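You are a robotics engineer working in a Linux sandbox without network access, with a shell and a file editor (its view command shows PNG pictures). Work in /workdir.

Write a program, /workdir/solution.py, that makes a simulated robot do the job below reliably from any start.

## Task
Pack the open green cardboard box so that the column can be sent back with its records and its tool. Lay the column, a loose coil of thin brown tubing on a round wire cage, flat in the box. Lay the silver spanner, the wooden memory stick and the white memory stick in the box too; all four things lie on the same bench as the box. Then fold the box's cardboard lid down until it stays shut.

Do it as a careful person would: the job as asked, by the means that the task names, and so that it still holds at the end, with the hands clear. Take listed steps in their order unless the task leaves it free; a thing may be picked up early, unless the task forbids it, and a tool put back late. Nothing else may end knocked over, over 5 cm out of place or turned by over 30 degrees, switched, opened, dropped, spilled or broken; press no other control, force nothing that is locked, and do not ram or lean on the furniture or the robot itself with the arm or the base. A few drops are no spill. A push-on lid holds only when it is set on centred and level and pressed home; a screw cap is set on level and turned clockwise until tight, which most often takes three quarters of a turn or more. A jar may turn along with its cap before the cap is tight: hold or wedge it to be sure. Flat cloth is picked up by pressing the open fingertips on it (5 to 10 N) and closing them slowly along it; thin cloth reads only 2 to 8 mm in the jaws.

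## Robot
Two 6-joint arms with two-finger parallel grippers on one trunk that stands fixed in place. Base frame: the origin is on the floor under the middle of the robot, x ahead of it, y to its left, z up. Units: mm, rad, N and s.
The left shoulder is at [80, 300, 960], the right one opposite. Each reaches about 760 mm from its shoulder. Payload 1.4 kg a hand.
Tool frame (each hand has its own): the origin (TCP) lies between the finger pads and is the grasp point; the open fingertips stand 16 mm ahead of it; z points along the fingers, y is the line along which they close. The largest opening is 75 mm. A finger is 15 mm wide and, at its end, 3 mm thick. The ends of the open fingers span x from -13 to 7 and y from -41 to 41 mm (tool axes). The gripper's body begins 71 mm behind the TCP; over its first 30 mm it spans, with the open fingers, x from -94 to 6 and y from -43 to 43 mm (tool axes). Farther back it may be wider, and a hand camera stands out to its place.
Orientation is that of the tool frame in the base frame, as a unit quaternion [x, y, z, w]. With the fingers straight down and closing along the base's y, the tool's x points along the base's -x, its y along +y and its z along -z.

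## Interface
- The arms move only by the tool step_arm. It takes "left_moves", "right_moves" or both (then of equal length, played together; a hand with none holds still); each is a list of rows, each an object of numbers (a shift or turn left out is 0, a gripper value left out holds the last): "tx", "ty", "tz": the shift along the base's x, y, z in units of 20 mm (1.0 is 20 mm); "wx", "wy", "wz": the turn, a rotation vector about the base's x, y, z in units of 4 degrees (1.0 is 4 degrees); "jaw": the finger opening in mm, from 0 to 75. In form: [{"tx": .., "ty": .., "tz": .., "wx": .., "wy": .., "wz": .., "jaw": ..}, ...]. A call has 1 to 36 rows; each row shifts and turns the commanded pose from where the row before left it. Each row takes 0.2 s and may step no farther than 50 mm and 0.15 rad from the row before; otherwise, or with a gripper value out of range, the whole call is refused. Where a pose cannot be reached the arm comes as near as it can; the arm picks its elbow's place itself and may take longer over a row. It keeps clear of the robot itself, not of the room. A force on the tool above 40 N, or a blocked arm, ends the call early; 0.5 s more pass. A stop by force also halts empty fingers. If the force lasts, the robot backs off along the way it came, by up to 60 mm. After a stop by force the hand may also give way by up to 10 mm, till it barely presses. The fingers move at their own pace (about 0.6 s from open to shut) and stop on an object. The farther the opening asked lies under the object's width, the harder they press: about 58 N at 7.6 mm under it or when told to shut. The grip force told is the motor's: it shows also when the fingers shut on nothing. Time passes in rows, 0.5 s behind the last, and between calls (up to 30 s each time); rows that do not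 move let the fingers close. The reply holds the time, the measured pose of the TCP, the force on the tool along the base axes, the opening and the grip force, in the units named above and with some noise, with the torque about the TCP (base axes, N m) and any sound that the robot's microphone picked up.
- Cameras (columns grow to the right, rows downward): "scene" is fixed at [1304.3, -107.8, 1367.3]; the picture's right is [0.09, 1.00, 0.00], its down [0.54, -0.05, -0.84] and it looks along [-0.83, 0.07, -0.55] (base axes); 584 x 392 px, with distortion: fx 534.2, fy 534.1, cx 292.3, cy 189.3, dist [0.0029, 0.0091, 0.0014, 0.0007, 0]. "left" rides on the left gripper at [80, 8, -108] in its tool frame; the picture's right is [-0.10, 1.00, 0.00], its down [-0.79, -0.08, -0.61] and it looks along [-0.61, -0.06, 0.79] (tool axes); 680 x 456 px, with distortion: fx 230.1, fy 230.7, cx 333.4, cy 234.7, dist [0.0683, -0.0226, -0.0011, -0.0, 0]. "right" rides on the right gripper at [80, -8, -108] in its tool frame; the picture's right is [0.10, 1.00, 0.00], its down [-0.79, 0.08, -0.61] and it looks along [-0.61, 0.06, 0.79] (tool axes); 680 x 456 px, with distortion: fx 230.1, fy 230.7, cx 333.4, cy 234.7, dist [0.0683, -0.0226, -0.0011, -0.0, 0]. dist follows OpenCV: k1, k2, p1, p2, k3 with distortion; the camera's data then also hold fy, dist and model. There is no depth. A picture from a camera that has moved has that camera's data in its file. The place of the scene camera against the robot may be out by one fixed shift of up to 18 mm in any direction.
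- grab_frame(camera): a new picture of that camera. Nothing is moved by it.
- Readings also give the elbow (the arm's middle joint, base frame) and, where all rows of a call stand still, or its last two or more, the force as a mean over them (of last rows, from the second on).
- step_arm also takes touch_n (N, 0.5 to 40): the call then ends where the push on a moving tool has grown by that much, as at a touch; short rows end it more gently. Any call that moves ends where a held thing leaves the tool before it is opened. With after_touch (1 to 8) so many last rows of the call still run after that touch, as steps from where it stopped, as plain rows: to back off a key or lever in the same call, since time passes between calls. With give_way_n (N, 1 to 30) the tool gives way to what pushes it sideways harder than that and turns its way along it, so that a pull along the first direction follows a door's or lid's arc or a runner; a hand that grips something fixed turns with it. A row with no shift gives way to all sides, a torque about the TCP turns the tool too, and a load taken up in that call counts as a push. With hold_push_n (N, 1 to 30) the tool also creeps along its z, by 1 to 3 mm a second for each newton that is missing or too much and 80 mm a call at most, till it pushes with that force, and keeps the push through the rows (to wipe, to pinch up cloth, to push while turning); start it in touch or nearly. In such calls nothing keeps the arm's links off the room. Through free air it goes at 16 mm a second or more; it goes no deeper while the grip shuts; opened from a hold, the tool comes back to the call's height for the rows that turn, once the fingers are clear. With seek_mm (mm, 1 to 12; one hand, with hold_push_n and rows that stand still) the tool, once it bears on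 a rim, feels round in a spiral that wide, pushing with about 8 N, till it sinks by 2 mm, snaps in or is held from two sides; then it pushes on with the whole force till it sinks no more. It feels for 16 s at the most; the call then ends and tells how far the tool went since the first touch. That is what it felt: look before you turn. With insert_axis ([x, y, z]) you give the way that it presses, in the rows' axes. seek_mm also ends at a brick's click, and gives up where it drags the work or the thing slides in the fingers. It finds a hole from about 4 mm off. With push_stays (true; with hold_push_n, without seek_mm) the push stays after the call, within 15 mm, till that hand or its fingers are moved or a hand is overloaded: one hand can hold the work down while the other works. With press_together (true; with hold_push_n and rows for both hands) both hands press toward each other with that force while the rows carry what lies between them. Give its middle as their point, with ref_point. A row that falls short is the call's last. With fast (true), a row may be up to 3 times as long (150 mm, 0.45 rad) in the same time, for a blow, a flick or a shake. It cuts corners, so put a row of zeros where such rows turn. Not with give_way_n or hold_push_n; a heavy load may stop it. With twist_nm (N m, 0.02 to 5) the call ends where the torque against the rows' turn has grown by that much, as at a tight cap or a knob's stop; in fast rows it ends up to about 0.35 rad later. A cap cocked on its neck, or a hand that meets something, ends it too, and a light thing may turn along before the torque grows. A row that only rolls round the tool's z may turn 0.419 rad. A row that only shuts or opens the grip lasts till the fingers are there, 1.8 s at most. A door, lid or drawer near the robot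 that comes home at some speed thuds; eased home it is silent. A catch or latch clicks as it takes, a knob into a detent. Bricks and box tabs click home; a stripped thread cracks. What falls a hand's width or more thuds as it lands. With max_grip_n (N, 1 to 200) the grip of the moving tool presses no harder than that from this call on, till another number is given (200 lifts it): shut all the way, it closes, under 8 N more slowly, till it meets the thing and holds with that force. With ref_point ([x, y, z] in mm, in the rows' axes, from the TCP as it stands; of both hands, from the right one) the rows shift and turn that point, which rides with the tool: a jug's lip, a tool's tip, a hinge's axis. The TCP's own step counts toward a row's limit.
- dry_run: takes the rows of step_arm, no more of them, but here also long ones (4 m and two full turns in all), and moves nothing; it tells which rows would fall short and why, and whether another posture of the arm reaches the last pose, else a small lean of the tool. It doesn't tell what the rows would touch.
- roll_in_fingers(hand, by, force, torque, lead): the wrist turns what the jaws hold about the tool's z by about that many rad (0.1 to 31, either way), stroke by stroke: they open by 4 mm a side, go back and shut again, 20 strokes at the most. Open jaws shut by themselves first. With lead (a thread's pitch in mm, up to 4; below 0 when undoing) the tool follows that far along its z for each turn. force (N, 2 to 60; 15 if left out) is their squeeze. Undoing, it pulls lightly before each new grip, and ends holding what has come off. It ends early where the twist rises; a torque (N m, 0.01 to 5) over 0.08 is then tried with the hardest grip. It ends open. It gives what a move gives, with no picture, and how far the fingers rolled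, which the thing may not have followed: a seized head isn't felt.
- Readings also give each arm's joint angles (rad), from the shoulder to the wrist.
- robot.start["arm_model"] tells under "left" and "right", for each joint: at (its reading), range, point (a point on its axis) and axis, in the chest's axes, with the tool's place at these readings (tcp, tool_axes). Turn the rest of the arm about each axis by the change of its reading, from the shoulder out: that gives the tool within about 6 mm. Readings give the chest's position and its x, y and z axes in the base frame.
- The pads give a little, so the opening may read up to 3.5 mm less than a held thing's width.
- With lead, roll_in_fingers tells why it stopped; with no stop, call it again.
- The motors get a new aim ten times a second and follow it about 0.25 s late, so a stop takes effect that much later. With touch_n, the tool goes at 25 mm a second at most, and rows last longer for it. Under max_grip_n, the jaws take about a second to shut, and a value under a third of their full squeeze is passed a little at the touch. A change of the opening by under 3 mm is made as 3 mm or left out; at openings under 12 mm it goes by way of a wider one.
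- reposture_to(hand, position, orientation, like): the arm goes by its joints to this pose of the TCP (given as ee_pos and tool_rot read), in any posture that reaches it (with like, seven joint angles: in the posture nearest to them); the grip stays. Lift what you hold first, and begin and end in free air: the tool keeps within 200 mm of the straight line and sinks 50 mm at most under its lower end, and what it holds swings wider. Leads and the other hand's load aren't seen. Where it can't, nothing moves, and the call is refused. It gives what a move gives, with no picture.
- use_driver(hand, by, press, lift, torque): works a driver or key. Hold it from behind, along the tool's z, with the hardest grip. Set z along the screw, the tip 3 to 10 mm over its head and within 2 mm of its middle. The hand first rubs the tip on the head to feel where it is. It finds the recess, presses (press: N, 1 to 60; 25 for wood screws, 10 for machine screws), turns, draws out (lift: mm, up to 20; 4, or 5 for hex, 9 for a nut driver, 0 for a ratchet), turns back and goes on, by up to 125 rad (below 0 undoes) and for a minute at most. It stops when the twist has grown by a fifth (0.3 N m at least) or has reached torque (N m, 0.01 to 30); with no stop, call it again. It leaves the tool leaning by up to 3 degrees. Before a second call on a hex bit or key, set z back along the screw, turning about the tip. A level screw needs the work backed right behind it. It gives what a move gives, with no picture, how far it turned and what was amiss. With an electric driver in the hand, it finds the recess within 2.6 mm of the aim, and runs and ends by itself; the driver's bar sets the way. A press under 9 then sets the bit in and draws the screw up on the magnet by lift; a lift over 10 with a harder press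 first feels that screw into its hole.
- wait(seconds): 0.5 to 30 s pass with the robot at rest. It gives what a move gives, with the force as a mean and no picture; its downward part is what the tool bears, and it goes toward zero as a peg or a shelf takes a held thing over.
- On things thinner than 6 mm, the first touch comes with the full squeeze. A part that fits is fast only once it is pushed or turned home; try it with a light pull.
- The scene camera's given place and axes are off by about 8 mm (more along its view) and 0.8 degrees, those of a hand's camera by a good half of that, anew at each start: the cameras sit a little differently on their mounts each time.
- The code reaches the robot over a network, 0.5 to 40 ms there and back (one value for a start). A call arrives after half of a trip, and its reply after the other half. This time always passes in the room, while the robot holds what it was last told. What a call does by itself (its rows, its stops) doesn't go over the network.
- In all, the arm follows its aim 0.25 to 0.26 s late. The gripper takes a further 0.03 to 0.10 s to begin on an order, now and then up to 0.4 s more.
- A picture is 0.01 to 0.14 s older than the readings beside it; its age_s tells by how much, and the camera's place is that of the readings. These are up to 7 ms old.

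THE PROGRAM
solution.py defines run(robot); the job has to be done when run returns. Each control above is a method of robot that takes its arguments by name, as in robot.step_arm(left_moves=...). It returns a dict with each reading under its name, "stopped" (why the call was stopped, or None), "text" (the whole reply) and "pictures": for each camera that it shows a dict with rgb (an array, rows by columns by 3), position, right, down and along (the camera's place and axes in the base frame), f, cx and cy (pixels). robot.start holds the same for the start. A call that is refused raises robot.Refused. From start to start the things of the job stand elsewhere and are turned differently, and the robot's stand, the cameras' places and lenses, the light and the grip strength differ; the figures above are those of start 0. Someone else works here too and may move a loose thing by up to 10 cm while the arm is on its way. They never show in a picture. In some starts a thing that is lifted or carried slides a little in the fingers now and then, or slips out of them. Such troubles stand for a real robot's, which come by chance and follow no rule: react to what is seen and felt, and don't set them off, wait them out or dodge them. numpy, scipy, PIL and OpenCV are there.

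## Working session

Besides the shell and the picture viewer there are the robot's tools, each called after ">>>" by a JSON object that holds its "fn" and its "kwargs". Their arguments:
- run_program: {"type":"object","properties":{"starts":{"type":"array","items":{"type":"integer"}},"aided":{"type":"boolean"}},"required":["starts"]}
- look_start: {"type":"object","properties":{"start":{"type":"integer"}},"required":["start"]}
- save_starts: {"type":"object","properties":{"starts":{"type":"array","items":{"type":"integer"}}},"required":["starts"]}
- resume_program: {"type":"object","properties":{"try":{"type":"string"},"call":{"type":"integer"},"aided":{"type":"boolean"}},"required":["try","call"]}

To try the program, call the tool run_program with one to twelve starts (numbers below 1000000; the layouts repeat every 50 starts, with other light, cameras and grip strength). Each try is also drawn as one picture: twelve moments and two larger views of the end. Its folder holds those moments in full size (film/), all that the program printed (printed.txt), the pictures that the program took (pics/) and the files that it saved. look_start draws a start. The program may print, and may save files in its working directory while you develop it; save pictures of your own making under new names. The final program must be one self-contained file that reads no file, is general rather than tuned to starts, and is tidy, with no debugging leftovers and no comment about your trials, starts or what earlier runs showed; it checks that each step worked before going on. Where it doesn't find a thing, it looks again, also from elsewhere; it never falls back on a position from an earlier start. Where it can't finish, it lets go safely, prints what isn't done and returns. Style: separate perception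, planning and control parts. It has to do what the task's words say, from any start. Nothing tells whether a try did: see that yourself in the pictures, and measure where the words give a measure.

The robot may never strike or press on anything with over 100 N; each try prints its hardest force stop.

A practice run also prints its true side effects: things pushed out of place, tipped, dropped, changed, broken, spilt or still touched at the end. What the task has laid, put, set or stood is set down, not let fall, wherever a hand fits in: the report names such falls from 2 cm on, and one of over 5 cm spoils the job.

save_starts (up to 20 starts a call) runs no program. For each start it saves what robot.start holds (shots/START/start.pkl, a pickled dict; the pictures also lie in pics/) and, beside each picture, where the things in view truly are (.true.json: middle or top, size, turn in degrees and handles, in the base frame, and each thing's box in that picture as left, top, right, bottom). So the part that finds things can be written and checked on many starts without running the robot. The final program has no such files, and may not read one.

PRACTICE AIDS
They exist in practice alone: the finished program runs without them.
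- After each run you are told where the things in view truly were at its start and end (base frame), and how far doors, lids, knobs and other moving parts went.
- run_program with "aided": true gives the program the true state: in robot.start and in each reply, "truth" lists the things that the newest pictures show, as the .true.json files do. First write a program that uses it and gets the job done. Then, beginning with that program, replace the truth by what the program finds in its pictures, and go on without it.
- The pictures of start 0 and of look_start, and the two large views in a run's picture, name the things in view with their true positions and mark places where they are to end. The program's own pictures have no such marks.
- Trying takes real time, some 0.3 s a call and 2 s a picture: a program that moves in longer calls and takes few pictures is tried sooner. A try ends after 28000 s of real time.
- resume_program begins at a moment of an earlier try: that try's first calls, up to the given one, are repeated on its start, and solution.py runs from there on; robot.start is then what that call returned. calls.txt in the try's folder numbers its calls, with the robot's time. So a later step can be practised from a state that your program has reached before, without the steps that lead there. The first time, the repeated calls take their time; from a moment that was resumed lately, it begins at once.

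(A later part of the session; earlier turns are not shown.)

```bash
cd /workdir && cat src/h_lid.py src/i_stage.py src/j_look.py src/k_control.py
```

```text
# ======================================================================================
# Planning: how to handle the lid
# ======================================================================================

LID_WIDE, LID_LET_GO = 98 * DEG, 6 * DEG
LID_APPROACH = 50.0
ACROSS_LID = np.array([[0, 0, 1], [1, 0, 0], [0, 1, 0]], float)     # the tool closes along the lid's normal


def lid_pose(box, choice):
    """Choices (place round the edge, inset, spin, flip, tilt, twist) as tool poses with the lid between the fingers."""
    place, inset, spin, flip, tilt, twist = np.moveaxis(choice, -1, 0)
    x = np.clip(place * 3, -1, 1) * (BOX_HALF[0] - inset)
    y = LID_LENGTH - inset - np.maximum(np.abs(place) * 3 - 1, 0) * 75
    origin, lid = box.lid_frame()
    rot = lid @ turn(2, spin) @ ACROSS_LID @ turn(2, np.pi * (flip < 0)) @ turn(0, tilt) @ turn(2, twist)
    return np.stack([x, y, 0 * x], -1) @ lid.T + origin - 4 * rot[..., 2], rot


def backed_off(pose, by=LID_APPROACH):
    return pose[0] - by * pose[1][..., 2], pose[1]


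def lid_gaps(kinematics, world, q, jaw):
    """The fingers' least gap to the lid, the fingers' to all else, and that of the rest of the arm."""
    count = 2 * len(FINGER_BALLS)
    centres, radii = arm_balls(kinematics, q, hand_balls(jaw))
    to_lid = lid_distance(world.box, centres) - radii
    to_rest = np.minimum(world_gaps(world, centres, radii, lid=False), centres[..., 2] - BENCH_Z - radii)
    return to_lid[:, :count].min(1), to_rest[:, :count].min(1), np.minimum(to_lid, to_rest)[:, count:].min(1)


def steps_cost(kinematics, steps, cost, budget=90):
    """Adds the worst cost over steps (world, pose, opening, gap wanted between fingers and lid, and all else)."""
    solved = [kinematics.solve(*pose) for _, pose, *_ in steps]
    q, room = (np.array(part) for part in zip(*solved))
    cost = cost + shortfall(room.min(0), 0.25) + 40 * np.maximum(np.abs(np.diff(q, axis=0)).max((0, 2)) - 0.6, 0)
    worth = cost < budget
    worst = np.zeros(worth.sum())
    for (world, _, jaw, lid_gap, other_gap), angles in zip(steps, q):
        to_lid, to_rest, arm = lid_gaps(kinematics, world, angles[worth], np.broadcast_to(jaw, cost.shape)[worth])
        here = shortfall(to_rest, other_gap) + shortfall(arm, 25)
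        worst = np.maximum(worst, here + (shortfall(to_lid, lid_gap) if lid_gap else 0))
    cost[worth] += worst
    cost[~worth] += 200
    return cost


def lid_inset(local):
    """How far inside the lid's side edges and free edge points in its frame are."""
    return np.minimum(BOX_HALF[0] - np.abs(local[..., 0]), LID_LENGTH - local[..., 1])


def swing_steps(box, angle, choice, count):
    """Choices (flip, then place, inset, spin, tilt, twist, opening at the start and at the end) as (box, pose, opening)."""
    steps = []
    for share in np.linspace(0, 1, count):
        now = choice[..., 1:7] + share * (choice[..., 7:] - choice[..., 1:7])
        there = replace(box, lid=box.lid + share * (angle - box.lid))
        steps.append((there, lid_pose(there, np.concatenate([now[..., :3], choice[..., :1], now[..., 3:5]], -1)), now[..., 5]))
    return steps


def plan_swing(kinematics, world, angle, rng):
    """How the open fingers, one on either side of the lid, can lead it down; and the cost of that."""
    def cost(choice):
        folds = swing_steps(world.box, angle, choice, 6)
        hold = np.inf
        for box, (p, rot), jaw in folds:
            origin, lid = box.lid_frame()
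            for side in (0.5, -0.5):
                tip = p + 12 * rot[..., 2] + side * jaw[:, None] * rot[..., 1]
                hold = np.minimum(hold, lid_inset((tip - origin) @ lid))
        steps = [(replace(world, box=box), pose, jaw, 5, 5) for box, pose, jaw in folds]
        first, last = steps[0], steps[-1]
        steps = [(first[0], backed_off(first[1]), first[2], 8, 10), *steps,
                 (last[0], backed_off(last[1]), last[2], 5, 5)]
        ends = [(backed_off(pose, LID_APPROACH - FINGER_TIP)[0] - box.lid_frame()[0]) @ box.lid_frame()[1] for box, pose, _ in (folds[0], folds[-1])]
        out = -np.maximum(*map(lid_inset, ends))
        wander = np.abs(choice[:, 1] - choice[:, 7])
        return steps_cost(kinematics, steps, shortfall(hold, 18) + shortfall(out, 5) + 30 * wander ** 2 + choice[:, 6] / 30 + choice[:, 12] / 10)

    low, high = [-1, 10, -4, -0.9, -0.9, 14], [1, 35, 1, 0.9, 0.9, WIDE_OPEN]
    low, high = np.r_[-1, low, low], np.r_[1, high, high]
    samples = rng.uniform(low, high, (20000, 13))
    samples[:, 7] = np.clip(samples[:, 1] + rng.normal(size=len(samples)) * 0.1, -1, 1)
    for spin, place in ((3, 1), (9, 7)):
        samples[:, spin] = -np.pi / 2 * (1 + np.clip(samples[:, place] * 3, -1, 1)) + rng.normal(size=len(samples)) * 0.6
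    samples[:, [4, 5, 10, 11]] *= rng.random((len(samples), 1))
    return refine(cost, np.clip(samples, low, high), low, high, rng, rounds=22, shrink=0.88)


# ======================================================================================
# Planning: where the box has to stand, and how to slide it there
# ======================================================================================

SLIDE_OPENING = 56.0
FIRM_STAND = 105.0                      # how far behind the bench's edge the box's centre is to stay
HAND_ROOM = 50.0                        # what a hand needs between a thing and the box
HANDY_X = 500.0                         # here the arms reach best into the box
TURNS = np.array([0, 20, -20, 35, -35, 55, -55, 75, -75, 100, -100]) * DEG


def between(first, last, share):
    return Box(*(a + share * (b - a) for a, b in zip(astuple(first), astuple(last))))


def wall_pose(box, choice):
    """Choices (wall, place along it, flip, pitch) as tool poses with the top of a wall between the fingers."""
    wall, place, flip, pitch = np.moveaxis(choice, -1, 0)
    wall, half = np.round(wall), BOX_HALF - CARD / 2
    x, y = np.where(wall, wall, place) * half[0], np.where(wall, place, -1) * half[1]
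    heading = box.yaw + np.pi / 2 * wall + np.pi * (flip < 0)
    return box.world(np.stack([x, y, 0 * x + RIM_Z - 10], -1)), tool_rotation(heading, pitch)


def plan_slide(kinematics, world, goal, rng):
    """A grip on a wall or on the lid (a pose in the box's frame) by which the hand can slide the box to the goal; and its cost."""
    boxes = [between(world.box, replace(goal, lid=world.box.lid), share) for share in np.linspace(0, 1, 4)]

    def best(pose_of, low, high):
        def cost(choice):
            steps = [(World(box, [], world.front), pose_of(box, choice), SLIDE_OPENING, 20, 20) for box in boxes]
            return steps_cost(kinematics, steps, (steps[0][1][0][:, 2] - RIM_Z + 10) / 25)

        choice, least = refine(cost, rng.uniform(low, high, (1500, len(low))), low, high, rng, rounds=6)
        return chained(inverted(world.box.frame), pose_of(world.box, choice)), least

    return min(best(wall_pose, [-1.49, -0.85, -1, -25 * DEG], [1.49, 0.85, 1, 65 * DEG]),
               best(lid_pose, [-1, 18, -np.pi, -1, 0, 0], [1, 18, np.pi, 1, 0, 0]), key=lambda pair: pair[1])


def plan_legs(arms, world, goal, rng, halvings=2):
    """Slides (hand, grip, place) that bring the box to the goal, and their cost; a hard one is split in two."""
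    plans = {hand: plan_slide(kinematics, world, goal, rng) for hand, kinematics in arms.items()}
    hand = min(plans, key=lambda each: plans[each][1])
    legs, cost = [(hand, plans[hand][0], goal)], plans[hand][1]
    if cost > 10 and halvings and abs(goal.yaw - world.box.yaw) > 25 * DEG:
        midway = between(world.box, replace(goal, lid=world.box.lid), 0.5)
        first, first_cost = plan_legs(arms, world, midway, rng, halvings - 1)
        second, second_cost = plan_legs(arms, replace(world, box=midway), goal, rng, halvings - 1)
        if first_cost + second_cost + 5 < cost:
            return first + second, first_cost + second_cost + 5
    return legs, cost


def free_place(world, wanted, kind):
    """The place nearest to the wanted one to which the box can slide freely, leaving room to take a thing; or None."""
    edge = np.linspace(-1, 1, 13)
    rim = np.vstack([corners(edge, (-1, 1), [0]), corners((-1, 1), edge, [0])]) * [*BOX_HALF, 1] + (BENCH_Z + 3) * UP
    shares = np.linspace(0, 1, 15)
    shifts = corners(np.arange(-150, 61, 10), np.arange(-120, 121, 10), [0])
    swept = np.array([between(world.box, wanted, share).world(rim) for share in shares])
    swept = swept + shifts[:, None, None] * shares[:, None, None]
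    blocked = swept[..., 0].max((1, 2)) > max(world.front + WORK_DEPTH - 20, swept[0, 0, :, 0].max() + 3)
    blocked |= wanted.x + shifts[:, 0] < min(world.front + FIRM_STAND, world.box.x)
    for thing in world.things:
        if not world.box.holds(thing.centre):
            gaps = thing_distance(thing, swept).min(2)
            blocked |= gaps.min(1) < min(16, gaps[0, 0] - 3)
            blocked |= gaps[:, -1] < (HAND_ROOM if thing.kind is kind else min(HAND_ROOM, gaps[0, 0]))
    free = shifts[~blocked]
    if not len(free):
        return None
    x, y, _ = free[np.argmin(np.linalg.norm(free, axis=1))]
    return replace(wanted, x=wanted.x + x, y=wanted.y + y)


def stands(world, kind):
    """Ways in which the box could stand, each with the effort of getting it so and back; the least first."""
    box, home, side = world.box, world.home, np.sign(world.thing(kind).centre[1])
    places = [(box, 0)]
    for x, y in ((box.x - 20, box.y), (max(HANDY_X, world.front + FIRM_STAND), 40 * side)):
        for place in filter(None, (free_place(world, Box(x, y, box.yaw + angle, box.lid), kind) for angle in TURNS)):
            turns, shift = abs(place.yaw - box.yaw), np.hypot(place.x - box.x, place.y - box.y)
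            if turns > 0 or shift > 25:
                places.append((place, 6 + (turns + abs(place.yaw - home.yaw) - abs(box.yaw - home.yaw)) / (25 * DEG) + shift / 60))
    wide = [(replace(place, lid=LID_WIDE), effort + 4) for place, effort in places if box.lid < LID_WIDE - 8 * DEG]
    return sorted(places + wide, key=lambda pair: pair[1])


def slide_cost(arms, world, goal, rng):
    if astuple(goal)[:3] == astuple(world.box)[:3]:
        return 0
    return plan_legs(arms, replace(world, box=replace(world.box, lid=goal.lid)), goal, rng)[1]


@dataclass
class Stage:
    box: Box
    hand: str
    slot: tuple
    cost: float


def plan_stage(arms, world, kind, slots, rng):
    """The best stand of the box, hand and slot for laying a thing; slots maps each to a cost that it brings later."""
    alone = replace(world.without(kind), box=replace(world.box, x=world.box.x + 2000))
    reach = {hand: best_grasps(kinematics, alone, world.thing(kind), rng)[1] for hand, kinematics in arms.items()}
    hands = [hand for hand in arms if reach[hand] < min(reach.values()) + 8]
    best = Stage(world.box, hands[0], next(iter(slots)), np.inf)
    for box, effort in stands(world, kind):
        for hand in hands:
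            for slot, later in slots.items():
                if effort + later + reach[hand] + 5 < best.cost:
                    cost = effort + later + plan_transfer(arms[hand], world.with_box(box), kind, rng, slot).cost
                    if cost < best.cost:
                        stage = Stage(box, hand, slot, cost + 0.5 * slide_cost(arms, world, box, rng))
                        best = min(best, stage, key=lambda each: each.cost)
    return best


def column_slots(arms, world, rng):
    """Both ends of the box as slots for the column, each with the cost of laying the spanner beside it."""
    slots, spanner = dict.fromkeys(((-1, -0.5), (0.5, 1)), 0), world.thing(SPANNER)
    if spanner is not None and not world.box.holds(spanner.centre):
        for slot in slots:
            centre = world.box.world(np.array([np.mean(slot) * (BOX_HALF[0] - CAGE_OUTER), 0, FLOOR_Z + CAGE_HEIGHT / 2]))
            later = replace(world, things=[*world.without(COLUMN).things, Thing(COLUMN, centre)])
            slots[slot] = plan_stage(arms, later, SPANNER, {None: 0}, rng).cost
    return {slot: cost - min(slots.values()) for slot, cost in slots.items()}


# ======================================================================================
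# Planning: where to look from
# ======================================================================================

def plan_look(body, mount, points, distance, steepness, near, earlier, rng):
    """Angles from which the hand's camera has points in plain view, from about a distance and steeply enough.

    They are like the near angles and unlike the earlier ones."""
    kin = body.kinematics

    def cost(q):
        tool = kin.forward(q)
        eye, axes = chained(tool, mount)
        local = (points - eye[:, None]) @ axes
        x, y = np.moveaxis(np.arctan2(local[..., :2], local[..., 2:]), -1, 0)
        total = 150 * np.mean(np.maximum(np.abs(x) - 0.8, 0) ** 2 + np.maximum(np.abs(y + 0.3) - 0.35, 0) ** 2, 1)
        total += (4 * np.linalg.norm(local.mean(1), axis=1) / distance - 4) ** 2 + sweep(q - near) / 150
        total += 60 * np.maximum(steepness - np.arcsin(unit(eye - points.mean(0))[:, 2]), 0) ** 2 + shortfall(-tool[1][:, 2, 2], 0.4)
        total += 20 * np.mean(np.any([rays_hit(solid, eye[:, None], points, 1) for solid in card_solids(body.world.box)], 0), 1)
        total += sum(10 * np.exp(-np.sum((q - other) ** 2, 1) / 0.6) for other in earlier)
        worth = total <= np.percentile(total, 30)
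        total[worth] += 3 * shortfall(body.clearance(q[worth]), 50)
        return total + 100 * ~worth

    low, high = kin.low + 0.2, kin.high - 0.2
    low[0], high[0] = -1.3, 1.3
    samples = np.vstack([rng.uniform(low, high, (5000, 6)), np.clip(near + rng.normal(size=(1000, 6)) * 0.3, low, high)])
    return refine(cost, samples, low, high, rng, rounds=10)[0]


# ======================================================================================
# Control
# ======================================================================================

TRAIL = np.array([0.15, 0.8, 0.45, 0.33, 0.3, 0.3]) * DEG       # how far a moving joint trails its aim
ROW_KEYS, ROW_UNITS = ("tx", "ty", "tz", "wx", "wy", "wz"), np.repeat([20.0, 4 * DEG], 3)
ROW_LIMITS, CALL_ROWS = (48.0, 0.145), 36
SLOW, FAST = 6.0, 28.0                                          # mm a row
HELD_UP = 24.0                                                  # so far off its path, the hand has met something


class Setback(Exception):
    """A step did not work; it may at another try."""


class Link:
    """The robot and its latest reading."""

    def __init__(self, robot):
        self.robot, self.reading = robot, robot.start

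    def picture(self, camera):
        return self.robot.grab_frame(camera=camera)["pictures"][camera]

    def step(self, hand, rows, **options):
        """Plays rows; gives the reason why they were stopped, or None."""
        try:
            self.reading = self.robot.step_arm(**{hand + "_moves": rows}, **options)
        except self.robot.Refused as refusal:
            raise Setback(f"a move was refused: {refusal}") from refusal
        return self.reading["stopped"]


class Arm:
    """Moves one arm along paths of true joint angles, and makes up for the lag of its soft joints."""

    def __init__(self, hand, link, calibration):
        self.hand, self.link, self.calibration = hand, link, calibration
        self.nominal = calibration.nominal[hand]
        self.start_anew()

    def start_anew(self):
        self.aim = read_pose(self.link.reading, self.hand)      # the pose that the robot has been told
        self.wanted = self.read_angles                          # the read angles that this is meant to bring
        self.way, self.bias = np.zeros(6), np.zeros(6)          # each joint's last direction, and its lasting error

    @property
    def read_angles(self):
        return self.nominal.inverse(*read_pose(self.link.reading, self.hand))[0]

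    @property
    def angles(self):
        return self.read_angles + self.calibration.offsets(self.hand)

    @property
    def kinematics(self):
        return self.calibration.kinematics(self.hand)

    @property
    def pose(self):
        return self.kinematics.forward(self.angles)

    @property
    def goal(self):
        return self.wanted + self.calibration.offsets(self.hand)

    @property
    def goal_pose(self):
        return self.kinematics.forward(self.goal)

    @property
    def jaw(self):
        return self.link.reading[self.hand + "_gripper_width"]

    @property
    def miss(self):
        """From where the TCP should be to where it is."""
        return self.nominal.forward(self.read_angles)[0] - self.nominal.forward(self.wanted)[0]

    def play(self, rows, **options):
        stopped = self.link.step(self.hand, rows, **options)
        if stopped:
            self.start_anew()
            raise Setback(f"the {self.hand} arm was {stopped}")

    def send(self, path, jaws=None):
        """Plays a row for each of the path's points; a row that would be too long is split."""
        rows, aim, way, wanted = [], self.aim, self.way, self.wanted
        for k, q in enumerate(path - self.calibration.offsets(self.hand)):
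            way, wanted = np.clip(way + (q - wanted) / TRAIL, -1, 1), q
            lead = np.clip(q + way * TRAIL + self.bias, self.nominal.low + 0.01, self.nominal.high - 0.01)
            p, rot = self.nominal.forward(lead)
            step = np.array([p - aim[0], log_rot(rot @ aim[1].T)])
            parts = int(np.max(np.linalg.norm(step, axis=1) / ROW_LIMITS)) + 1
            row = dict(zip(ROW_KEYS, (step.ravel() / ROW_UNITS / parts).tolist()))
            rows += [row if jaws is None else dict(row, jaw=float(np.clip(jaws[k], 0, WIDE_OPEN)))] * parts
            aim = p, rot
        for first in range(0, len(rows), CALL_ROWS):
            self.play(rows[first:first + CALL_ROWS])
        self.aim, self.way, self.wanted = aim, way, wanted

    def correct(self):
        self.bias = np.clip(self.bias + 0.6 * (self.wanted - self.read_angles), -2 * DEG, 2 * DEG)

    def follow(self, path, pace, jaws=None, correcting=True):
        """Follows a path at a pace given for each point; the slower it goes, the more often it is corrected."""
        path = np.vstack([self.goal, path])
        pace = np.broadcast_to(pace, len(path) - 1)
        p, rot = self.kinematics.forward(path)
        turns = np.linalg.norm(log_rot(rot[1:] @ transposed(rot[:-1])), axis=1)
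        time = np.r_[0, np.cumsum(np.maximum(np.linalg.norm(np.diff(p, axis=0), axis=1) / pace, turns / np.minimum(pace / 160, 0.1)) + 1e-6)]
        at = np.linspace(0, time[-1], int(time[-1]) + 2)[1:]
        points = np.column_stack([np.interp(at, time, joint) for joint in path.T])
        calls = np.cumsum(1 / np.interp(np.interp(at, time[1:], pace), (SLOW, 14, 22), (3, 5, 34))).astype(int)
        for call in np.unique(calls):
            self.send(points[calls == call], None if jaws is None else np.interp(at[calls == call], time[1:], jaws))
            if correcting and np.linalg.norm(self.miss) > HELD_UP:
                self.wanted, self.bias = self.read_angles, 0.5 * self.bias
                raise Setback(f"the {self.hand} arm is held up")
            if correcting:
                self.correct()

    def glide(self, pose, pace=SLOW, correcting=True):
        """Moves the TCP along a straight line."""
        p, rot = self.goal_pose
        shares = np.linspace(0, 1, 21)[1:, None]
        path, room = self.kinematics.solve(p + shares * (pose[0] - p), exp_rot(shares * log_rot(pose[1] @ rot.T)) @ rot)
        if room.min() < -0.03:
            raise Setback(f"a place is out of the {self.hand} arm's reach")
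        self.follow(path, pace, correcting=correcting)

    def settle(self, within=2.0):
        for _ in range(4):
            if np.linalg.norm(self.miss) > within:
                self.send(self.goal[None])
                self.correct()

    def touch_down(self, pose, beyond):
        """Comes to a pose at which the hand or its load meets the ground, and leans on that a little."""
        self.glide((pose[0] + 7 * way_out(pose[1]), pose[1]))
        self.settle()
        self.glide(pose, 4, correcting=False)
        self.glide((pose[0] - beyond * UP, pose[1]), 4, correcting=False)

    def open(self, opening):
        self.play([{"jaw": float(opening)}])

    def grip(self, force):
        self.play([{"jaw": 0.0}], max_grip_n=force)
```

```bash
cd /workdir && cat src/m_job.py; cat dev/dbg.py
```

```text
# ======================================================================================
# The job
# ======================================================================================

ATTEMPTS = 6
GRIP_FORCE, EMPTY_JAW = 30.0, 1.2
PLAIN_LIKENESS = 0.58                   # what is seen less plainly gets a close look before the box is moved for it
HOPELESS = 70.0                         # the cost of a stage from which on the hand does not fit in
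SIDES, OTHER = {"left": 1, "right": -1}, {"left": "right", "right": "left"}
SEEK_ORDER = (COLUMN, WOODEN_STICK, SPANNER, WHITE_STICK)       # the plainest first: what is known is not mistaken
LOOKOUTS = ((420, 130), (620, 330), (400, 400), (680, 130), (560, 500))     # x, and y toward the hand's side
WHOLE_HAND = np.array([(-10, 0, -15, 45), (-44, 0, -80, 65), (-44, 0, -150, 45), (70, 0, -114, 35)], float)


class Unfinished(Exception):
    """The job cannot be finished."""


class Job:
    def __init__(self, robot):
        self.rng = np.random.default_rng(0)
        self.link, self.eyes = Link(robot), Eyes(robot.start)
        self.arms = {hand: Arm(hand, self.link, self.eyes.calibration) for hand in HANDS}
        self.front = 0.0                        # the x of the bench's edge
        self.things, self.loads = {}, {}        # things that lie somewhere, by kind; things that are held, by hand
        self.mistaken = []                      # things that a close look did not find
        self.left_in_box = {}                   # for kinds that last left the fingers inside the box: whether they were set down
        self.handled = []                       # poses that the box may have come to since a hand last handled it
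        self.way_home = np.zeros(4)             # what has to be added to the box's pose to undo its slides
        self.to_do = [f"the {kind.name} is not in the box" for kind in KINDS] + ["the lid is not shut"]
        self.remarks = []

    def run(self):
        self.persist(self.survey)
        for kind in KINDS[1:]:
            if kind not in self.things or self.things[kind].likeness < PLAIN_LIKENESS:
                self.persist(self.locate, kind)
        for kind in KINDS:
            self.persist(self.pack, kind)
            self.to_do.pop(0)
        self.persist(self.put_box_back)
        self.persist(self.shut_lid)
        self.to_do.pop(0)

    def give_up(self):
        """Leaves nothing in the hands, the box in its place and the arms out of the way."""
        for step in (self.put_load_back, self.put_box_back):
            with suppress(Unfinished):
                self.persist(step)
        self.recover()

    def persist(self, step, *arguments):
        for _ in range(ATTEMPTS):
            try:
                return step(*arguments)
            except (Setback, ValueError) as setback:        # the latter from a fit or a plan that had nothing to go on
                reason = str(setback)
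                print("Setback:", reason)
                self.recover()
        raise Unfinished(reason)

    # ---- what is where

    @property
    def box(self):
        return self.eyes.box

    @property
    def kinematics(self):
        return {hand: arm.kinematics for hand, arm in self.arms.items()}

    @property
    def world(self):
        return World(self.box, list(self.things.values()), self.front, Box(*astuple(self.box) + self.way_home))

    def body(self, hand, *jaws):
        other, load = self.arms[OTHER[hand]], self.loads.get(hand)
        other_balls = arm_balls(other.kinematics, other.angles, WHOLE_HAND)
        return Body(self.arms[hand].kinematics, self.world, jaws, load and load.balls, other_balls)

    def view(self, camera, picture=None):
        loads = {hand: load.balls for hand, load in self.loads.items()}
        return self.eyes.view(camera, picture or self.link.picture(camera), self.link.reading, loads)

    def look_at_scene(self):
        """A view from the fixed camera, by which the box is followed."""
        view, before = self.view("scene"), self.world
        if not self.eyes.track_box(view, self.handled):
            raise Setback("the box is not to be seen")
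        if self.handled:
            self.way_home[:3] += np.subtract(astuple(before.box), astuple(self.box))[:3]
        self.things, self.handled = {thing.kind: thing for thing in before.with_box(self.box).things}, []
        return view

    def look_from(self, hand):
        view = self.view(hand)
        self.eyes.follow_box(view)
        return view

    def spot(self, kind, views, area):
        """Looks for a thing in views; whether it was found."""
        world = self.world.without(kind)
        world.things += [thing for thing in self.mistaken if thing.kind is kind]
        thing = find_thing(kind, views, world, area, self.rng)
        if thing is not None:
            self.things[kind] = thing
        return thing is not None

    def survey(self):
        """Finds the box, learns from it how the arms and cameras truly stand, and finds the things."""
        views = [self.look_at_scene()] + [self.look_from(hand) for hand in HANDS]
        self.front = bench_front(views, self.box)
        for hand, arm in self.arms.items():
            earlier = [arm.angles]
            while len(earlier) < 3 or (len(earlier) < 6 and self.eyes.calibration.doubt(hand, arm.read_angles) > 2.5):
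                points = self.box.world(corners(*[(-half, half) for half in BOX_HALF], [RIM_Z + 8]))
                views.append(self.peer(hand, points, 330, 30 * DEG, earlier=earlier))
                earlier.append(arm.angles)
            self.park(hand)
        views[0] = self.look_at_scene()
        for view in views:
            view.pose = self.eyes.calibration.camera_pose(view)
        self.front = bench_front(views, self.box)
        for kind in SEEK_ORDER:
            self.spot(kind, views, work_area(self.front))

    def peer(self, hand, points, distance, steepness=55 * DEG, near=None, earlier=()):
        """Brings a hand's camera to where it sees the points, and gives its view."""
        arm, calibration = self.arms[hand], self.eyes.calibration
        self.park(OTHER[hand])
        mount, near = calibration.mount(hand, calibration.mean), arm.angles if near is None else near
        self.travel(hand, plan_look(self.body(hand, WIDE_OPEN), mount, points, distance, steepness, near, earlier, self.rng), WIDE_OPEN)
        self.look_at_scene()
        return self.look_from(hand)

    def inspect(self, kind, reach, hand=None, near=None):
        """Looks closely for a thing within reach of where it should be, if need be from two sides; whether it was found."""
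        thing, earlier = self.things[kind], []
        hand = hand or ("left" if thing.centre[1] > 0 else "right")
        points = thing_balls(kind)[:, :3] @ thing.frame[1].T + thing.centre + 5 * UP
        for distance in (170, 220):
            view = self.peer(hand, points, distance + kind.size[0] / 3, near=near, earlier=earlier)
            if self.spot(kind, [view], around(self.things[kind].centre, reach + kind.size[0] / 2)):
                return True
            earlier.append(self.arms[hand].angles)
        self.mistaken.append(self.things.pop(kind))
        return False

    def seek(self, kind):
        """Looks for a thing near where it was, else anywhere on the bench, else from other places; whether it was found."""
        views = [self.look_at_scene()] + [self.look_from(hand) for hand in HANDS]
        loose = [each for each in SEEK_ORDER if each in self.things and (each is kind or not self.box.holds(self.things[each].centre))]
        seen = [each for each in loose if self.spot(each, views, around(self.things[each].centre, 120 + each.size[0] / 2))]
        if kind in seen or (kind in self.things and self.inspect(kind, 120)) or self.spot(kind, views, work_area(self.front)):
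            return True
        for hand in sorted(HANDS, reverse=kind is not COLUMN):
            for x, y in ((self.box.x, self.box.y * SIDES[hand]), *LOOKOUTS):
                view = self.peer(hand, corners((x - 50, x + 50), np.array([y - 50, y + 50]) * SIDES[hand], [FLOOR_Z + 5]), 260)
                if self.spot(kind, [view], work_area(self.front)):
                    return True
        self.mistaken.clear()
        return False

    def locate(self, kind):
        """Makes sure where a thing lies, so that neither a hand nor the box runs into it."""
        if not (self.seek(kind) and self.inspect(kind, 40)):
            raise Setback(f"the {kind.name} is not to be found")

    # ---- moving about

    def travel(self, hand, goal, jaw=None, halt=False):
        """Brings an arm to joint angles, or with halt to the last roomy place before them. The opening changes on the way."""
        arm = self.arms[hand]
        body = self.body(hand, arm.jaw, jaw or arm.jaw)
        path = plan_path(body, arm.goal, goal, self.rng)
        if path is None:
            raise Setback(f"there is no free way for the {hand} arm")
        path = resample(path, 5)[1:]
        gaps = body.clearance(path)
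        if halt:
            roomy = (gaps >= min(gaps.max(), 28)) & (arm.kinematics.forward(path)[0][:, 2] > RIM_Z - 10)
            path, gaps = (values[:np.flatnonzero(roomy).max(initial=0) + 1] for values in (path, gaps))
        jaws = None if jaw is None else np.where(np.arange(len(path)) < np.argmax(np.minimum(gaps, 50)), arm.jaw, jaw)
        arm.follow(path, np.clip(0.55 * ndimage.minimum_filter1d(gaps, 5), SLOW, FAST), jaws)

    def reach(self, hand, pose, jaw=None, halt=False):
        """Brings a hand to a pose, with the other one out of its way."""
        self.park(OTHER[hand])
        goal, room = self.arms[hand].kinematics.solve(*pose)
        if room < -0.02:
            raise Setback(f"a place is out of the {hand} arm's reach")
        self.travel(hand, goal, jaw, halt)

    def approach(self, hand, pose, jaw=None):
        """Brings a hand near to a pose at the box and gives the views from there; makes sure that the box has not been moved."""
        before = self.box
        self.reach(hand, pose, jaw, halt=True)
        views = [self.look_at_scene(), self.look_from(hand)]
        if np.any(np.abs(np.subtract(astuple(before), astuple(self.box))) > [12, 12, 4 * DEG, 5 * DEG]):
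            raise Setback("the box has been moved")
        return views

    def park(self, hand):
        arm, side = self.arms[hand], SIDES[hand]
        goal = arm.kinematics.inverse(np.array([340.0, 450 * side, 970]), tool_rotation(-0.35 * side, 0.25))[0]
        if sweep(goal - arm.goal) > 60:
            self.travel(hand, goal, None if hand in self.loads else WIDE_OPEN)

    def recover(self):
        """After a setback: notes what has left the fingers, and gets the empty hands out of the way."""
        for hand, arm in self.arms.items():
            with suppress(Setback):
                if hand in self.loads and arm.jaw < EMPTY_JAW:
                    self.release(hand)
                if arm.pose[0][2] < FLOOR_Z + CAGE_HEIGHT + 2 * FINGER_TIP:
                    arm.glide(hover(arm.goal_pose))
                if hand not in self.loads:
                    self.park(hand)

    # ---- the things

    def pack(self, kind):
        """Gets a thing to lie in the box, from wherever it is. One that has fallen in is laid anew if it can be taken."""
        if not self.loads:
            if not self.seek(kind):
                if kind in self.left_in_box:
                    return self.remarks.append(f"The {kind.name} went into the box and is nowhere else, but it is hidden.")
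                raise Setback(f"the {kind.name} is not to be found")
            inside = self.box.holds(self.things[kind].centre)
            if inside and self.left_in_box.get(kind):
                return self.check_packed(kind)
            self.check_open()
            if (inside or self.things[kind].likeness < PLAIN_LIKENESS) and not self.inspect(kind, 40):
                raise Setback(f"the {kind.name} is not where it was seen")
            slots = column_slots(self.kinematics, self.world, self.rng) if kind is COLUMN else {None: 0}
            stage = plan_stage(self.kinematics, self.world, kind, slots, self.rng)
            if inside and stage.cost > HOPELESS:
                return self.remarks.append(f"The {kind.name} fell into the box and lies where no hand fits in.")
            if stage.box.lid > self.box.lid + 5 * DEG:
                self.swing_lid(stage.box.lid)
            self.slide_box(stage.box)
            self.pick(stage.hand, kind, stage.slot)
        hand, = self.loads
        self.lay(hand)
        return self.check_packed(kind, hand)

    def check_open(self):
        if self.box.shut:
            raise Unfinished("the lid has fallen shut")

    def check_packed(self, kind, hand=None):
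        if not (self.inspect(kind, 40, hand) and self.box.holds(self.things[kind].centre)):
            raise Setback(f"the {kind.name} is not seen lying in the box")

    def release(self, hand, set_down=False):
        """Opens the fingers, and takes their load to lie below where it last was."""
        arm, load = self.arms[hand], self.loads.pop(hand)
        centre, rot = chained(arm.pose, load.hold)
        inside = self.box.holds(centre)
        centre[2] = (FLOOR_Z if inside else BENCH_Z) + load.kind.size[2] / 2
        self.things[load.kind] = Thing(load.kind, centre, np.arctan2(rot[1, 0], rot[0, 0]))
        self.left_in_box.pop(load.kind, None)
        if inside:
            self.left_in_box[load.kind] = set_down
        arm.open(min(max(arm.jaw, load.kind.grip_width) + RELEASE, WIDE_OPEN))

    def aim_at(self, hand, kind, slot):
        """Brings the open hand over a thing and makes sure that it still lies there; gives the plan for it."""
        kinematics = self.arms[hand].kinematics
        plan = first = plan_transfer(kinematics, self.world, kind, self.rng, slot)
        for again in (False, True):
            before = self.things[kind]
            if not self.inspect(kind, 110, hand, kinematics.inverse(*hover(grasp_pose(before, plan.grasp)[0], 2))[0]):
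                raise Setback(f"the {kind.name} is not where it was seen")
            thing = self.things[kind]
            plan = plan_transfer(kinematics, self.world, kind, self.rng, slot, plan)
            if plan.cost > first.cost + 15:
                raise Setback(f"the {kind.name} lies less handily than it did")
            self.reach(hand, hover(grasp_pose(thing, plan.grasp)[0]), grasp_opening(thing, plan.grasp))
            error = misplacement(thing, [self.look_at_scene(), self.look_from(hand)], self.world.without(kind), self.rng)
            if error is not None:
                across = turn(2, plan.grasp[0] - grasp_skew(thing, plan.grasp))[:, 1]       # from here this is seen best
                self.things[kind] = replace(thing, centre=thing.centre + across * (across @ error))
            if error is not None or (again and np.linalg.norm(thing.centre - before.centre) < 10):
                return plan
        raise Setback(f"the {kind.name} keeps being moved")

    def pick(self, hand, kind, slot):
        arm, plan = self.arms[hand], self.aim_at(hand, kind, slot)
        pose, hold = grasp_pose(self.things[kind], plan.grasp)
        arm.glide(hover(pose))
        if kind is COLUMN:
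            arm.glide(pose)
            arm.settle()
        else:
            arm.touch_down(pose, 6)
        arm.grip(GRIP_FORCE)
        if arm.jaw < EMPTY_JAW:
            raise Setback(f"the fingers have missed the {kind.name}")
        self.loads[hand] = Load(kind, hold, pose, plan.lay, slot)
        del self.things[kind]
        if not 0.7 * kind.grip_width < arm.jaw < kind.grip_width + 5:
            self.release(hand)
            raise Setback(f"the fingers have not got a good hold of the {kind.name}")
        arm.glide(hover(pose), 8)
        self.check_grip(hand)

    def check_grip(self, hand):
        if self.arms[hand].jaw < EMPTY_JAW:
            raise Setback(f"the {self.loads[hand].kind.name} has slipped out")

    def lay(self, hand):
        arm, load = self.arms[hand], self.loads[hand]
        self.look_at_scene()
        self.check_open()
        load.lay = plan_lay(arm.kinematics, self.world, load, self.rng)
        views = self.approach(hand, hover(lay_pose(self.box, load.kind, load.hold, load.lay)[0]))
        self.check_grip(hand)
        if load.kind is COLUMN:
            load.hold = column_hold(views, arm.pose, load.hold)
            load.lay = plan_lay(arm.kinematics, self.world, load, self.rng)
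        load.tried += (load.lay,)
        self.set_down(hand, lay_pose(self.box, load.kind, load.hold, load.lay)[0])

    def set_down(self, hand, pose):
        arm = self.arms[hand]
        self.reach(hand, hover(pose))
        self.check_grip(hand)
        arm.touch_down(pose, 3)
        self.release(hand, set_down=arm.jaw > EMPTY_JAW)
        arm.glide(hover(pose))

    def put_load_back(self):
        for hand, load in list(self.loads.items()):
            self.set_down(hand, load.source)

    # ---- the box and its lid

    def slide_box(self, goal):
        if np.hypot(goal.x - self.box.x, goal.y - self.box.y) > 15 or abs(goal.yaw - self.box.yaw) > 5 * DEG:
            for leg in plan_legs(self.kinematics, self.world, goal, self.rng)[0]:
                self.slide_leg(*leg)

    def slide_leg(self, hand, grip, goal):
        arm, before = self.arms[hand], self.box
        self.approach(hand, chained(self.box.frame, grip), SLIDE_OPENING)
        self.reach(hand, chained(self.box.frame, grip), SLIDE_OPENING)
        arm.settle()
        try:
            arm.grip(GRIP_FORCE)
            frames = [between(self.box, goal, share).frame for share in np.linspace(0, 1, 30)[1:]]
            arm.follow(arm.kinematics.inverse(*chained(tuple(map(np.array, zip(*frames))), grip))[0], SLOW)
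            arm.settle()
        finally:
            arm.open(SLIDE_OPENING)
            self.handled = [between(before, replace(goal, lid=before.lid), share) for share in (1, 0.5, 0)]
            self.look_at_scene()
        if np.hypot(goal.x - self.box.x, goal.y - self.box.y) > 30 or abs(goal.yaw - self.box.yaw) > 12 * DEG:
            raise Setback("the box has not come along")

    def put_box_back(self):
        for _ in range(3):
            self.look_at_scene()
            if np.hypot(*self.way_home[:2]) < 30 and abs(self.way_home[2]) < 15 * DEG:
                return
            self.slide_box(self.world.home)
        raise Setback("the box does not go back to its place")

    def swing_lid(self, angle):
        before = self.box
        plans = {hand: plan_swing(arm.kinematics, self.world, angle, self.rng) for hand, arm in self.arms.items()}
        hand = min(plans, key=lambda each: plans[each][1])
        arm, choice = self.arms[hand], plans[hand][0]
        _, pose, jaw = swing_steps(self.box, angle, choice, 2)[0]
        self.approach(hand, backed_off(pose), jaw)
        _, poses, jaws = zip(*swing_steps(self.box, angle, choice, 40))
        self.reach(hand, backed_off(poses[0]), jaw)
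        try:
            arm.glide(poses[0])
            arm.follow(arm.kinematics.inverse(*map(np.array, zip(*poses)))[0], 9, jaws)
            arm.settle()
        finally:
            arm.glide(backed_off(arm.goal_pose))
            self.handled = [replace(before, lid=angle if angle > before.lid else 0), before]
            self.look_at_scene()
        if abs(self.box.lid - angle) > 12 * DEG:
            raise Setback("the lid has not come along")

    def shut_lid(self):
        self.look_at_scene()
        if not self.box.shut:
            self.swing_lid(LID_LET_GO)
        for hand in HANDS:
            self.park(hand)
        self.look_at_scene()
        if self.box.lid > 2 * DEG:
            raise Setback("the lid stands ajar")


def run(robot):
    job = Job(robot)
    try:
        job.run()
        print("The box is packed and shut.", *job.remarks)
    except Unfinished as reason:
        job.give_up()
        print(f"Not finished, as {reason}:", "; ".join(job.to_do))


# ---- development tracing
import pickle, time, traceback
np.set_printoptions(precision=1, suppress=True, linewidth=220)
NAMES = {COLUMN: 'capillary column', SPANNER: '10 mm spanner', WOODEN_STICK: 'wooden memory stick', WHITE_STICK: 'white memory stick'}
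D = type('D', (), dict(th={}, job=None, log=[], npic=0, ncall=0, fresh=set()))
def note(r):
    for t in r.get('truth') or []:
        n = t['name'] + ('T' if 'top' in t else ''); D.th[n] = t
def tbox():
    l, b = D.th.get('column box lid'), D.th.get('column box')
    if l is None or b is None: return None
    return Box(b['centre'][0], b['centre'][1], b['yaw'] * DEG, l['now'] * DEG)
def tt(kind):
    t = D.th.get(NAMES[kind])
    return t and Thing(kind, np.array(t['centre'], float), (t['yaw'] + (0 if 'spanner' in t['name'] else 90)) * DEG)
def P(*a): print(f"[{D.job.link.reading['t']:5.0f} c{D.ncall} p{D.npic}]", *a, file=open('trace.txt', 'a'))
def _picture(self, camera):
    r = self.robot.grab_frame(camera=camera); note(r); D.npic += 1; D.ncall += 1
    D.log.append((camera, r['pictures'][camera], {k: v for k, v in self.reading.items() if k not in ('pictures', 'text', 'truth', 'arm_model')},
                  dict(D.th), D.job.eyes.calibration.mean.copy(), D.job.eyes.calibration.cov.copy(), dict(D.job.loads), dict(D.job.things)))
    return r['pictures'][camera]
Link.picture = _picture
_step = Link.step
def step(self, hand, rows, **o):
    D.ncall += 1
    s = _step(self, hand, rows, **o)
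    if self.reading.get('heard'): P('HEARD', self.reading['heard'])
    if 'short' in self.reading['text']: P('SHORT', [l for l in self.reading['text'].split('\n') if 'short' in l])
    return s
Link.step = step
_settle = Eyes.settle
def settle(self, view, fit):
    ok = _settle(self, view, fit); b, t = self.box, tbox()
    e = '' if t is None else np.array([b.x - t.x, b.y - t.y, wrap(b.yaw - t.yaw) / DEG, (b.lid - t.lid) / DEG])
    x = '' if view.camera == 'scene' else f'off {self.calibration.offsets(view.camera) / DEG} doubt {self.calibration.doubt(view.camera, view.angles[view.camera]):.1f}'
    if view.camera != 'scene' or not ok or fit.surprise > 12: P(f'   fit {view.camera} {"ok " if ok else "BAD"} n{fit.count} {fit.share:.2f} s{fit.surprise:.0f} err', e, x)
    return ok
Eyes.settle = settle
_find_thing = find_thing
def find_thing(kind, views, world, area, rng):
    th = _find_thing(kind, views, world, area, rng); t, tb = tt(kind), tbox(); e = ''
    if th is not None and t is not None and tb is not None:
        e = f'err {(th.centre - world.box.world(tb.local(t.centre)))[:2]} yaw {wrap(th.yaw - t.yaw) / DEG:.0f}'
    P(f'   spot {kind.name} {[v.camera[0] for v in views]} {th.likeness if th else 0:.2f}', None if th is None else th.centre[:2], e)
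    return th
_misplacement = misplacement
def misplacement(*a):
    r = _misplacement(*a); P('   is_there', r); return r
def traced(cls, name, after=None):
    f = getattr(cls, name)
    def g(self, *a, **k):
        if not after: P(name, *[x.name if isinstance(x, Kind) else (np.array([x.x, x.y, x.yaw / DEG, x.lid / DEG]) if isinstance(x, Box) else x) for x in a if not isinstance(x, (np.ndarray, list)) and not (isinstance(x, tuple) and isinstance(x[0], np.ndarray))])
        r = f(self, *a, **k)
        if after: P('  ', name, after(self))
        return r
    setattr(cls, name, g)
for n in ('survey', 'pack', 'pick', 'lay', 'slide_leg', 'swing_lid', 'recover', 'shut_lid'): traced(Job, n)
def st(a): return f"{a.hand} p {a.pose[0]} miss {a.miss} F {a.link.reading[a.hand + '_ft_force']} jaw {a.jaw}"
for n in ('touch_down', 'grip', 'open', 'settle'): traced(Arm, n, st)
_correct = Arm.correct
def correct(self):
    if np.linalg.norm(self.miss) > 10: P('   BIGMISS', st(self))
    _correct(self)
Arm.correct = correct
_travel = Job.travel
def travel(self, hand, goal, jaw=None, halt=False):
    t0 = self.link.reading['t']; _travel(self, hand, goal, jaw, halt); a = self.arms[hand]
    P(f'   travel {st(a)} clear {self.body(hand, a.jaw).clearance(a.angles):.0f} {self.link.reading["t"] - t0:.0f}s')
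Job.travel = travel
_pt = plan_transfer
_ps = plan_stage
def show(name, fmt):
    f = globals()[name]
    def g(*a, **k):
        import sys
        r = f(*a, **k)
        if sys._getframe(1).f_code.co_name in ('pack', 'aim_at', 'lay', 'slide_box', 'swing_lid', '<dictcomp>'): P('  ', name, fmt(r))
        return r
    globals()[name] = g
show('plan_transfer', lambda r: f'{r.grasp_cost:.0f}+{r.lay_cost:.0f} grasp {r.grasp[:3] / DEG} {r.grasp[3]:.2f} lay {r.lay[:2]} {r.lay[2:] / DEG}')
show('plan_stage', lambda r: f'{r.hand} {r.slot} {r.cost:.0f}')
show('plan_legs', lambda r: f'{r[1]:.0f} {[(l[0], l[1][0]) for l in r[0]]}')
show('plan_swing', lambda r: f'{r[1]:.0f} {np.round(r[0], 2).tolist()}')
show('plan_lay', lambda r: f'{r[:2]} {r[2:] / DEG}')
_Job_init = Job.__init__
_persist = Job.persist
_sb = Setback.__init__
Setback.__init__ = lambda self, m: (P('SETBACK', m), _sb(self, m))[1]
def init(self, robot):
    note(robot.start); _Job_init(self, robot); D.job = self
Job.__init__ = init
_run = run
def run(robot):
    t0 = time.time()
    try: _run(robot)
    except Exception: P(traceback.format_exc()); print('CRASH', traceback.format_exc()[-300:])
    for e in D.log: e[1]['rgb'] = cv2.imencode('.png', np.ascontiguousarray(e[1]['rgb']))[1]
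    def plain(o): return {(k.name if isinstance(k, Kind) else k): ((v.kind.name, v.hold) if isinstance(v, Load) else (v.centre, v.yaw)) for k, v in o.items()}
    pickle.dump(([(*e[:6], plain(e[6]), plain(e[7])) for e in D.log], robot.start), open('log.pkl', 'wb'))
    P(f'real {time.time() - t0:.0f}s cpu {time.process_time():.0f}s')
_plan_path = plan_path
D.paths = []
def plan_path(body, start, goal, rng):
    t0 = time.process_time(); p = _plan_path(body, start, goal, rng); w = body.world
    D.paths.append((dict(body.kinematics.__dict__), astuple(w.box), [(t.kind.name, t.centre, t.yaw) for t in w.things], w.front, body.balls, body.other_arm, start, goal, p, D.ncall))
    pickle.dump(D.paths, open('paths.pkl', 'wb'))
    if p is not None:
        q = resample(p, 5); g = body.clearance(q); mid = g[20:-20].min(initial=99)
        if g.min() < 12 or time.process_time() - t0 > 4: P(f'   PATH ends {g[0]:.0f} {g[-1]:.0f} min {g.min():.0f} mid {mid:.0f} len {len(q) * 5} cpu {time.process_time() - t0:.1f}')
    return p
```

```bash
cd /workdir && grep -n -B14 -A14 "held up" runs/024_start108/trace.txt | cut -c1-220; ls runs/024_start108; sed -n 118,130p runs/024_start108/calls.txt | cut -c1-250
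```

```text
82-[  161 c99 p38]    is_there [-3.8 -2.  -0. ]
83-[  166 c104 p38]    settle right p [ 664.  -253.1  772.4] miss [-0.2  0.6 -1.3] F [-16.5, -0.2, 1.7] jaw 38.1
84-[  168 c106 p38]    touch_down right p [ 666.3 -253.3  763.4] miss [ 1.3 -0.3  2.6] F [-9.9, -0.5, 1.8] jaw 38.1
85-[  170 c107 p38]    grip right p [ 667.2 -251.7  763.9] miss [2.2 1.4 3.1] F [8.0, -0.2, 1.9] jaw 10.7
86-[  172 c109 p38] lay right
87-[  172 c110 p39]    plan_lay [-68.3 -19.9] [-91.2  -3.   12. ]
88-[  172 c110 p39]    PATH ends 37 9 min 9 mid 33 len 395 cpu 0.3
89-[  176 c111 p39]    travel right p [618.1  52.  905.2] miss [-1.9 -1.9  5.4] F [-13.5, -8.0, -2.5] jaw 10.7 clear 33 5s
90-[  176 c113 p41]    fit right ok  n85 0.89 s7 err [1.4 0.  0.1 0.3] off [-0.3  0.4 -0.   5.4 -0.4 -2. ] doubt 1.5
91-[  176 c113 p41]    PATH ends 29 9 min 9 mid 99 len 90 cpu 0.2
92-[  181 c117 p41]    travel right p [561.7  63.1 817.4] miss [ 0.9 -0.4  1.1] F [-10.2, -7.9, -0.8] jaw 10.7 clear 9 5s
93-[  184 c120 p41]    settle right p [563.7  68.5 784.6] miss [1.2 0.9 1.1] F [7.2, 5.0, 0.3] jaw 10.7
94-[  186 c122 p41]    touch_down right p [563.5  67.9 773.4] miss [ 0.6 -0.7 -0.2] F [-7.0, -4.6, 1.0] jaw 10.7
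95-[  187 c123 p41]    open right p [564.8  68.7 773.9] miss [1.9 0.1 0.5] F [-0.7, -1.3, 1.1] jaw 24.8
96:[  189 c125 p41] SETBACK the right arm is held up
97-[  189 c125 p41] recover
98-[  189 c125 p41]    PATH ends 10 100 min 10 mid 37 len 990 cpu 1.1
99-[  197 c127 p41]    travel right p [ 338.5 -449.9  971.9] miss [-1.5  0.1  2.1] F [6.2, -3.4, 2.8] jaw 75.1 clear 100 8s
100-[  197 c127 p41] pack spanner
101-[  197 c129 p43]    fit left ok  n91 0.94 s1 err [1.2 0.  0.1 0.5] off [ 0.1  0.4 -0.2  0.   0.1  2.2] doubt 2.1
102-[  197 c130 p44]    fit right ok  n122 0.98 s4 err [ 0.7 -0.1  0.   0.3] off [-0.3  0.4 -0.1  5.3 -0.4 -1.9] doubt 3.0
103-[  197 c130 p44]    spot wooden memory stick ['s', 'l', 'r'] 0.55 [ 514.7 -145. ] err [5.9 0.1] yaw -3
104-[  197 c130 p44]    spot spanner ['s', 'l', 'r'] 0.69 [566.1  85.1] err [-0.6 -0.8] yaw 1
105-[  197 c130 p44]    spot white memory stick ['s', 'l', 'r'] 0.58 [ 469.3 -263.2] err [  1.6 -12. ] yaw 166
106-[  208 c132 p44]    travel left p [523.5  39.  930.2] miss [-2.5  0.5  0.2] F [-0.7, 0.0, 0.2] jaw 75.1 clear 49 10s
107-[  208 c134 p46]    fit left ok  n40 0.93 s2 err [ 0.6  0.1 -0.   0.5] off [ 0.   0.4 -0.1  0.1 -0.   2. ] doubt 1.5
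108-[  208 c134 p46]    spot spanner ['l'] 1.00 [565.8  83. ] err [-0.9 -3.1] yaw -1
109-[  208 c134 p46] pack wooden memory stick
110-[  208 c136 p48]    fit left ok  n42 0.95 s0 err [ 0.6  0.2 -0.   0.5] off [ 0.   0.4 -0.1  0.1 -0.1  1.9] doubt 1.5
calls.txt
film
film.png
log.pkl
paths.pkl
pics
printed.txt
solution.py
trace.txt
118 182.1 s step_arm
119 183.4 s step_arm
120 184.2 s step_arm
121 185.1 s step_arm
122 186.0 s step_arm
123 186.9 s step_arm
124 187.8 s step_arm
125 189.2 s step_arm
126 192.6 s step_arm
127 197.1 s step_arm
128 197.1 s grab_frame
129 197.2 s grab_frame
130 197.3 s grab_frame
```

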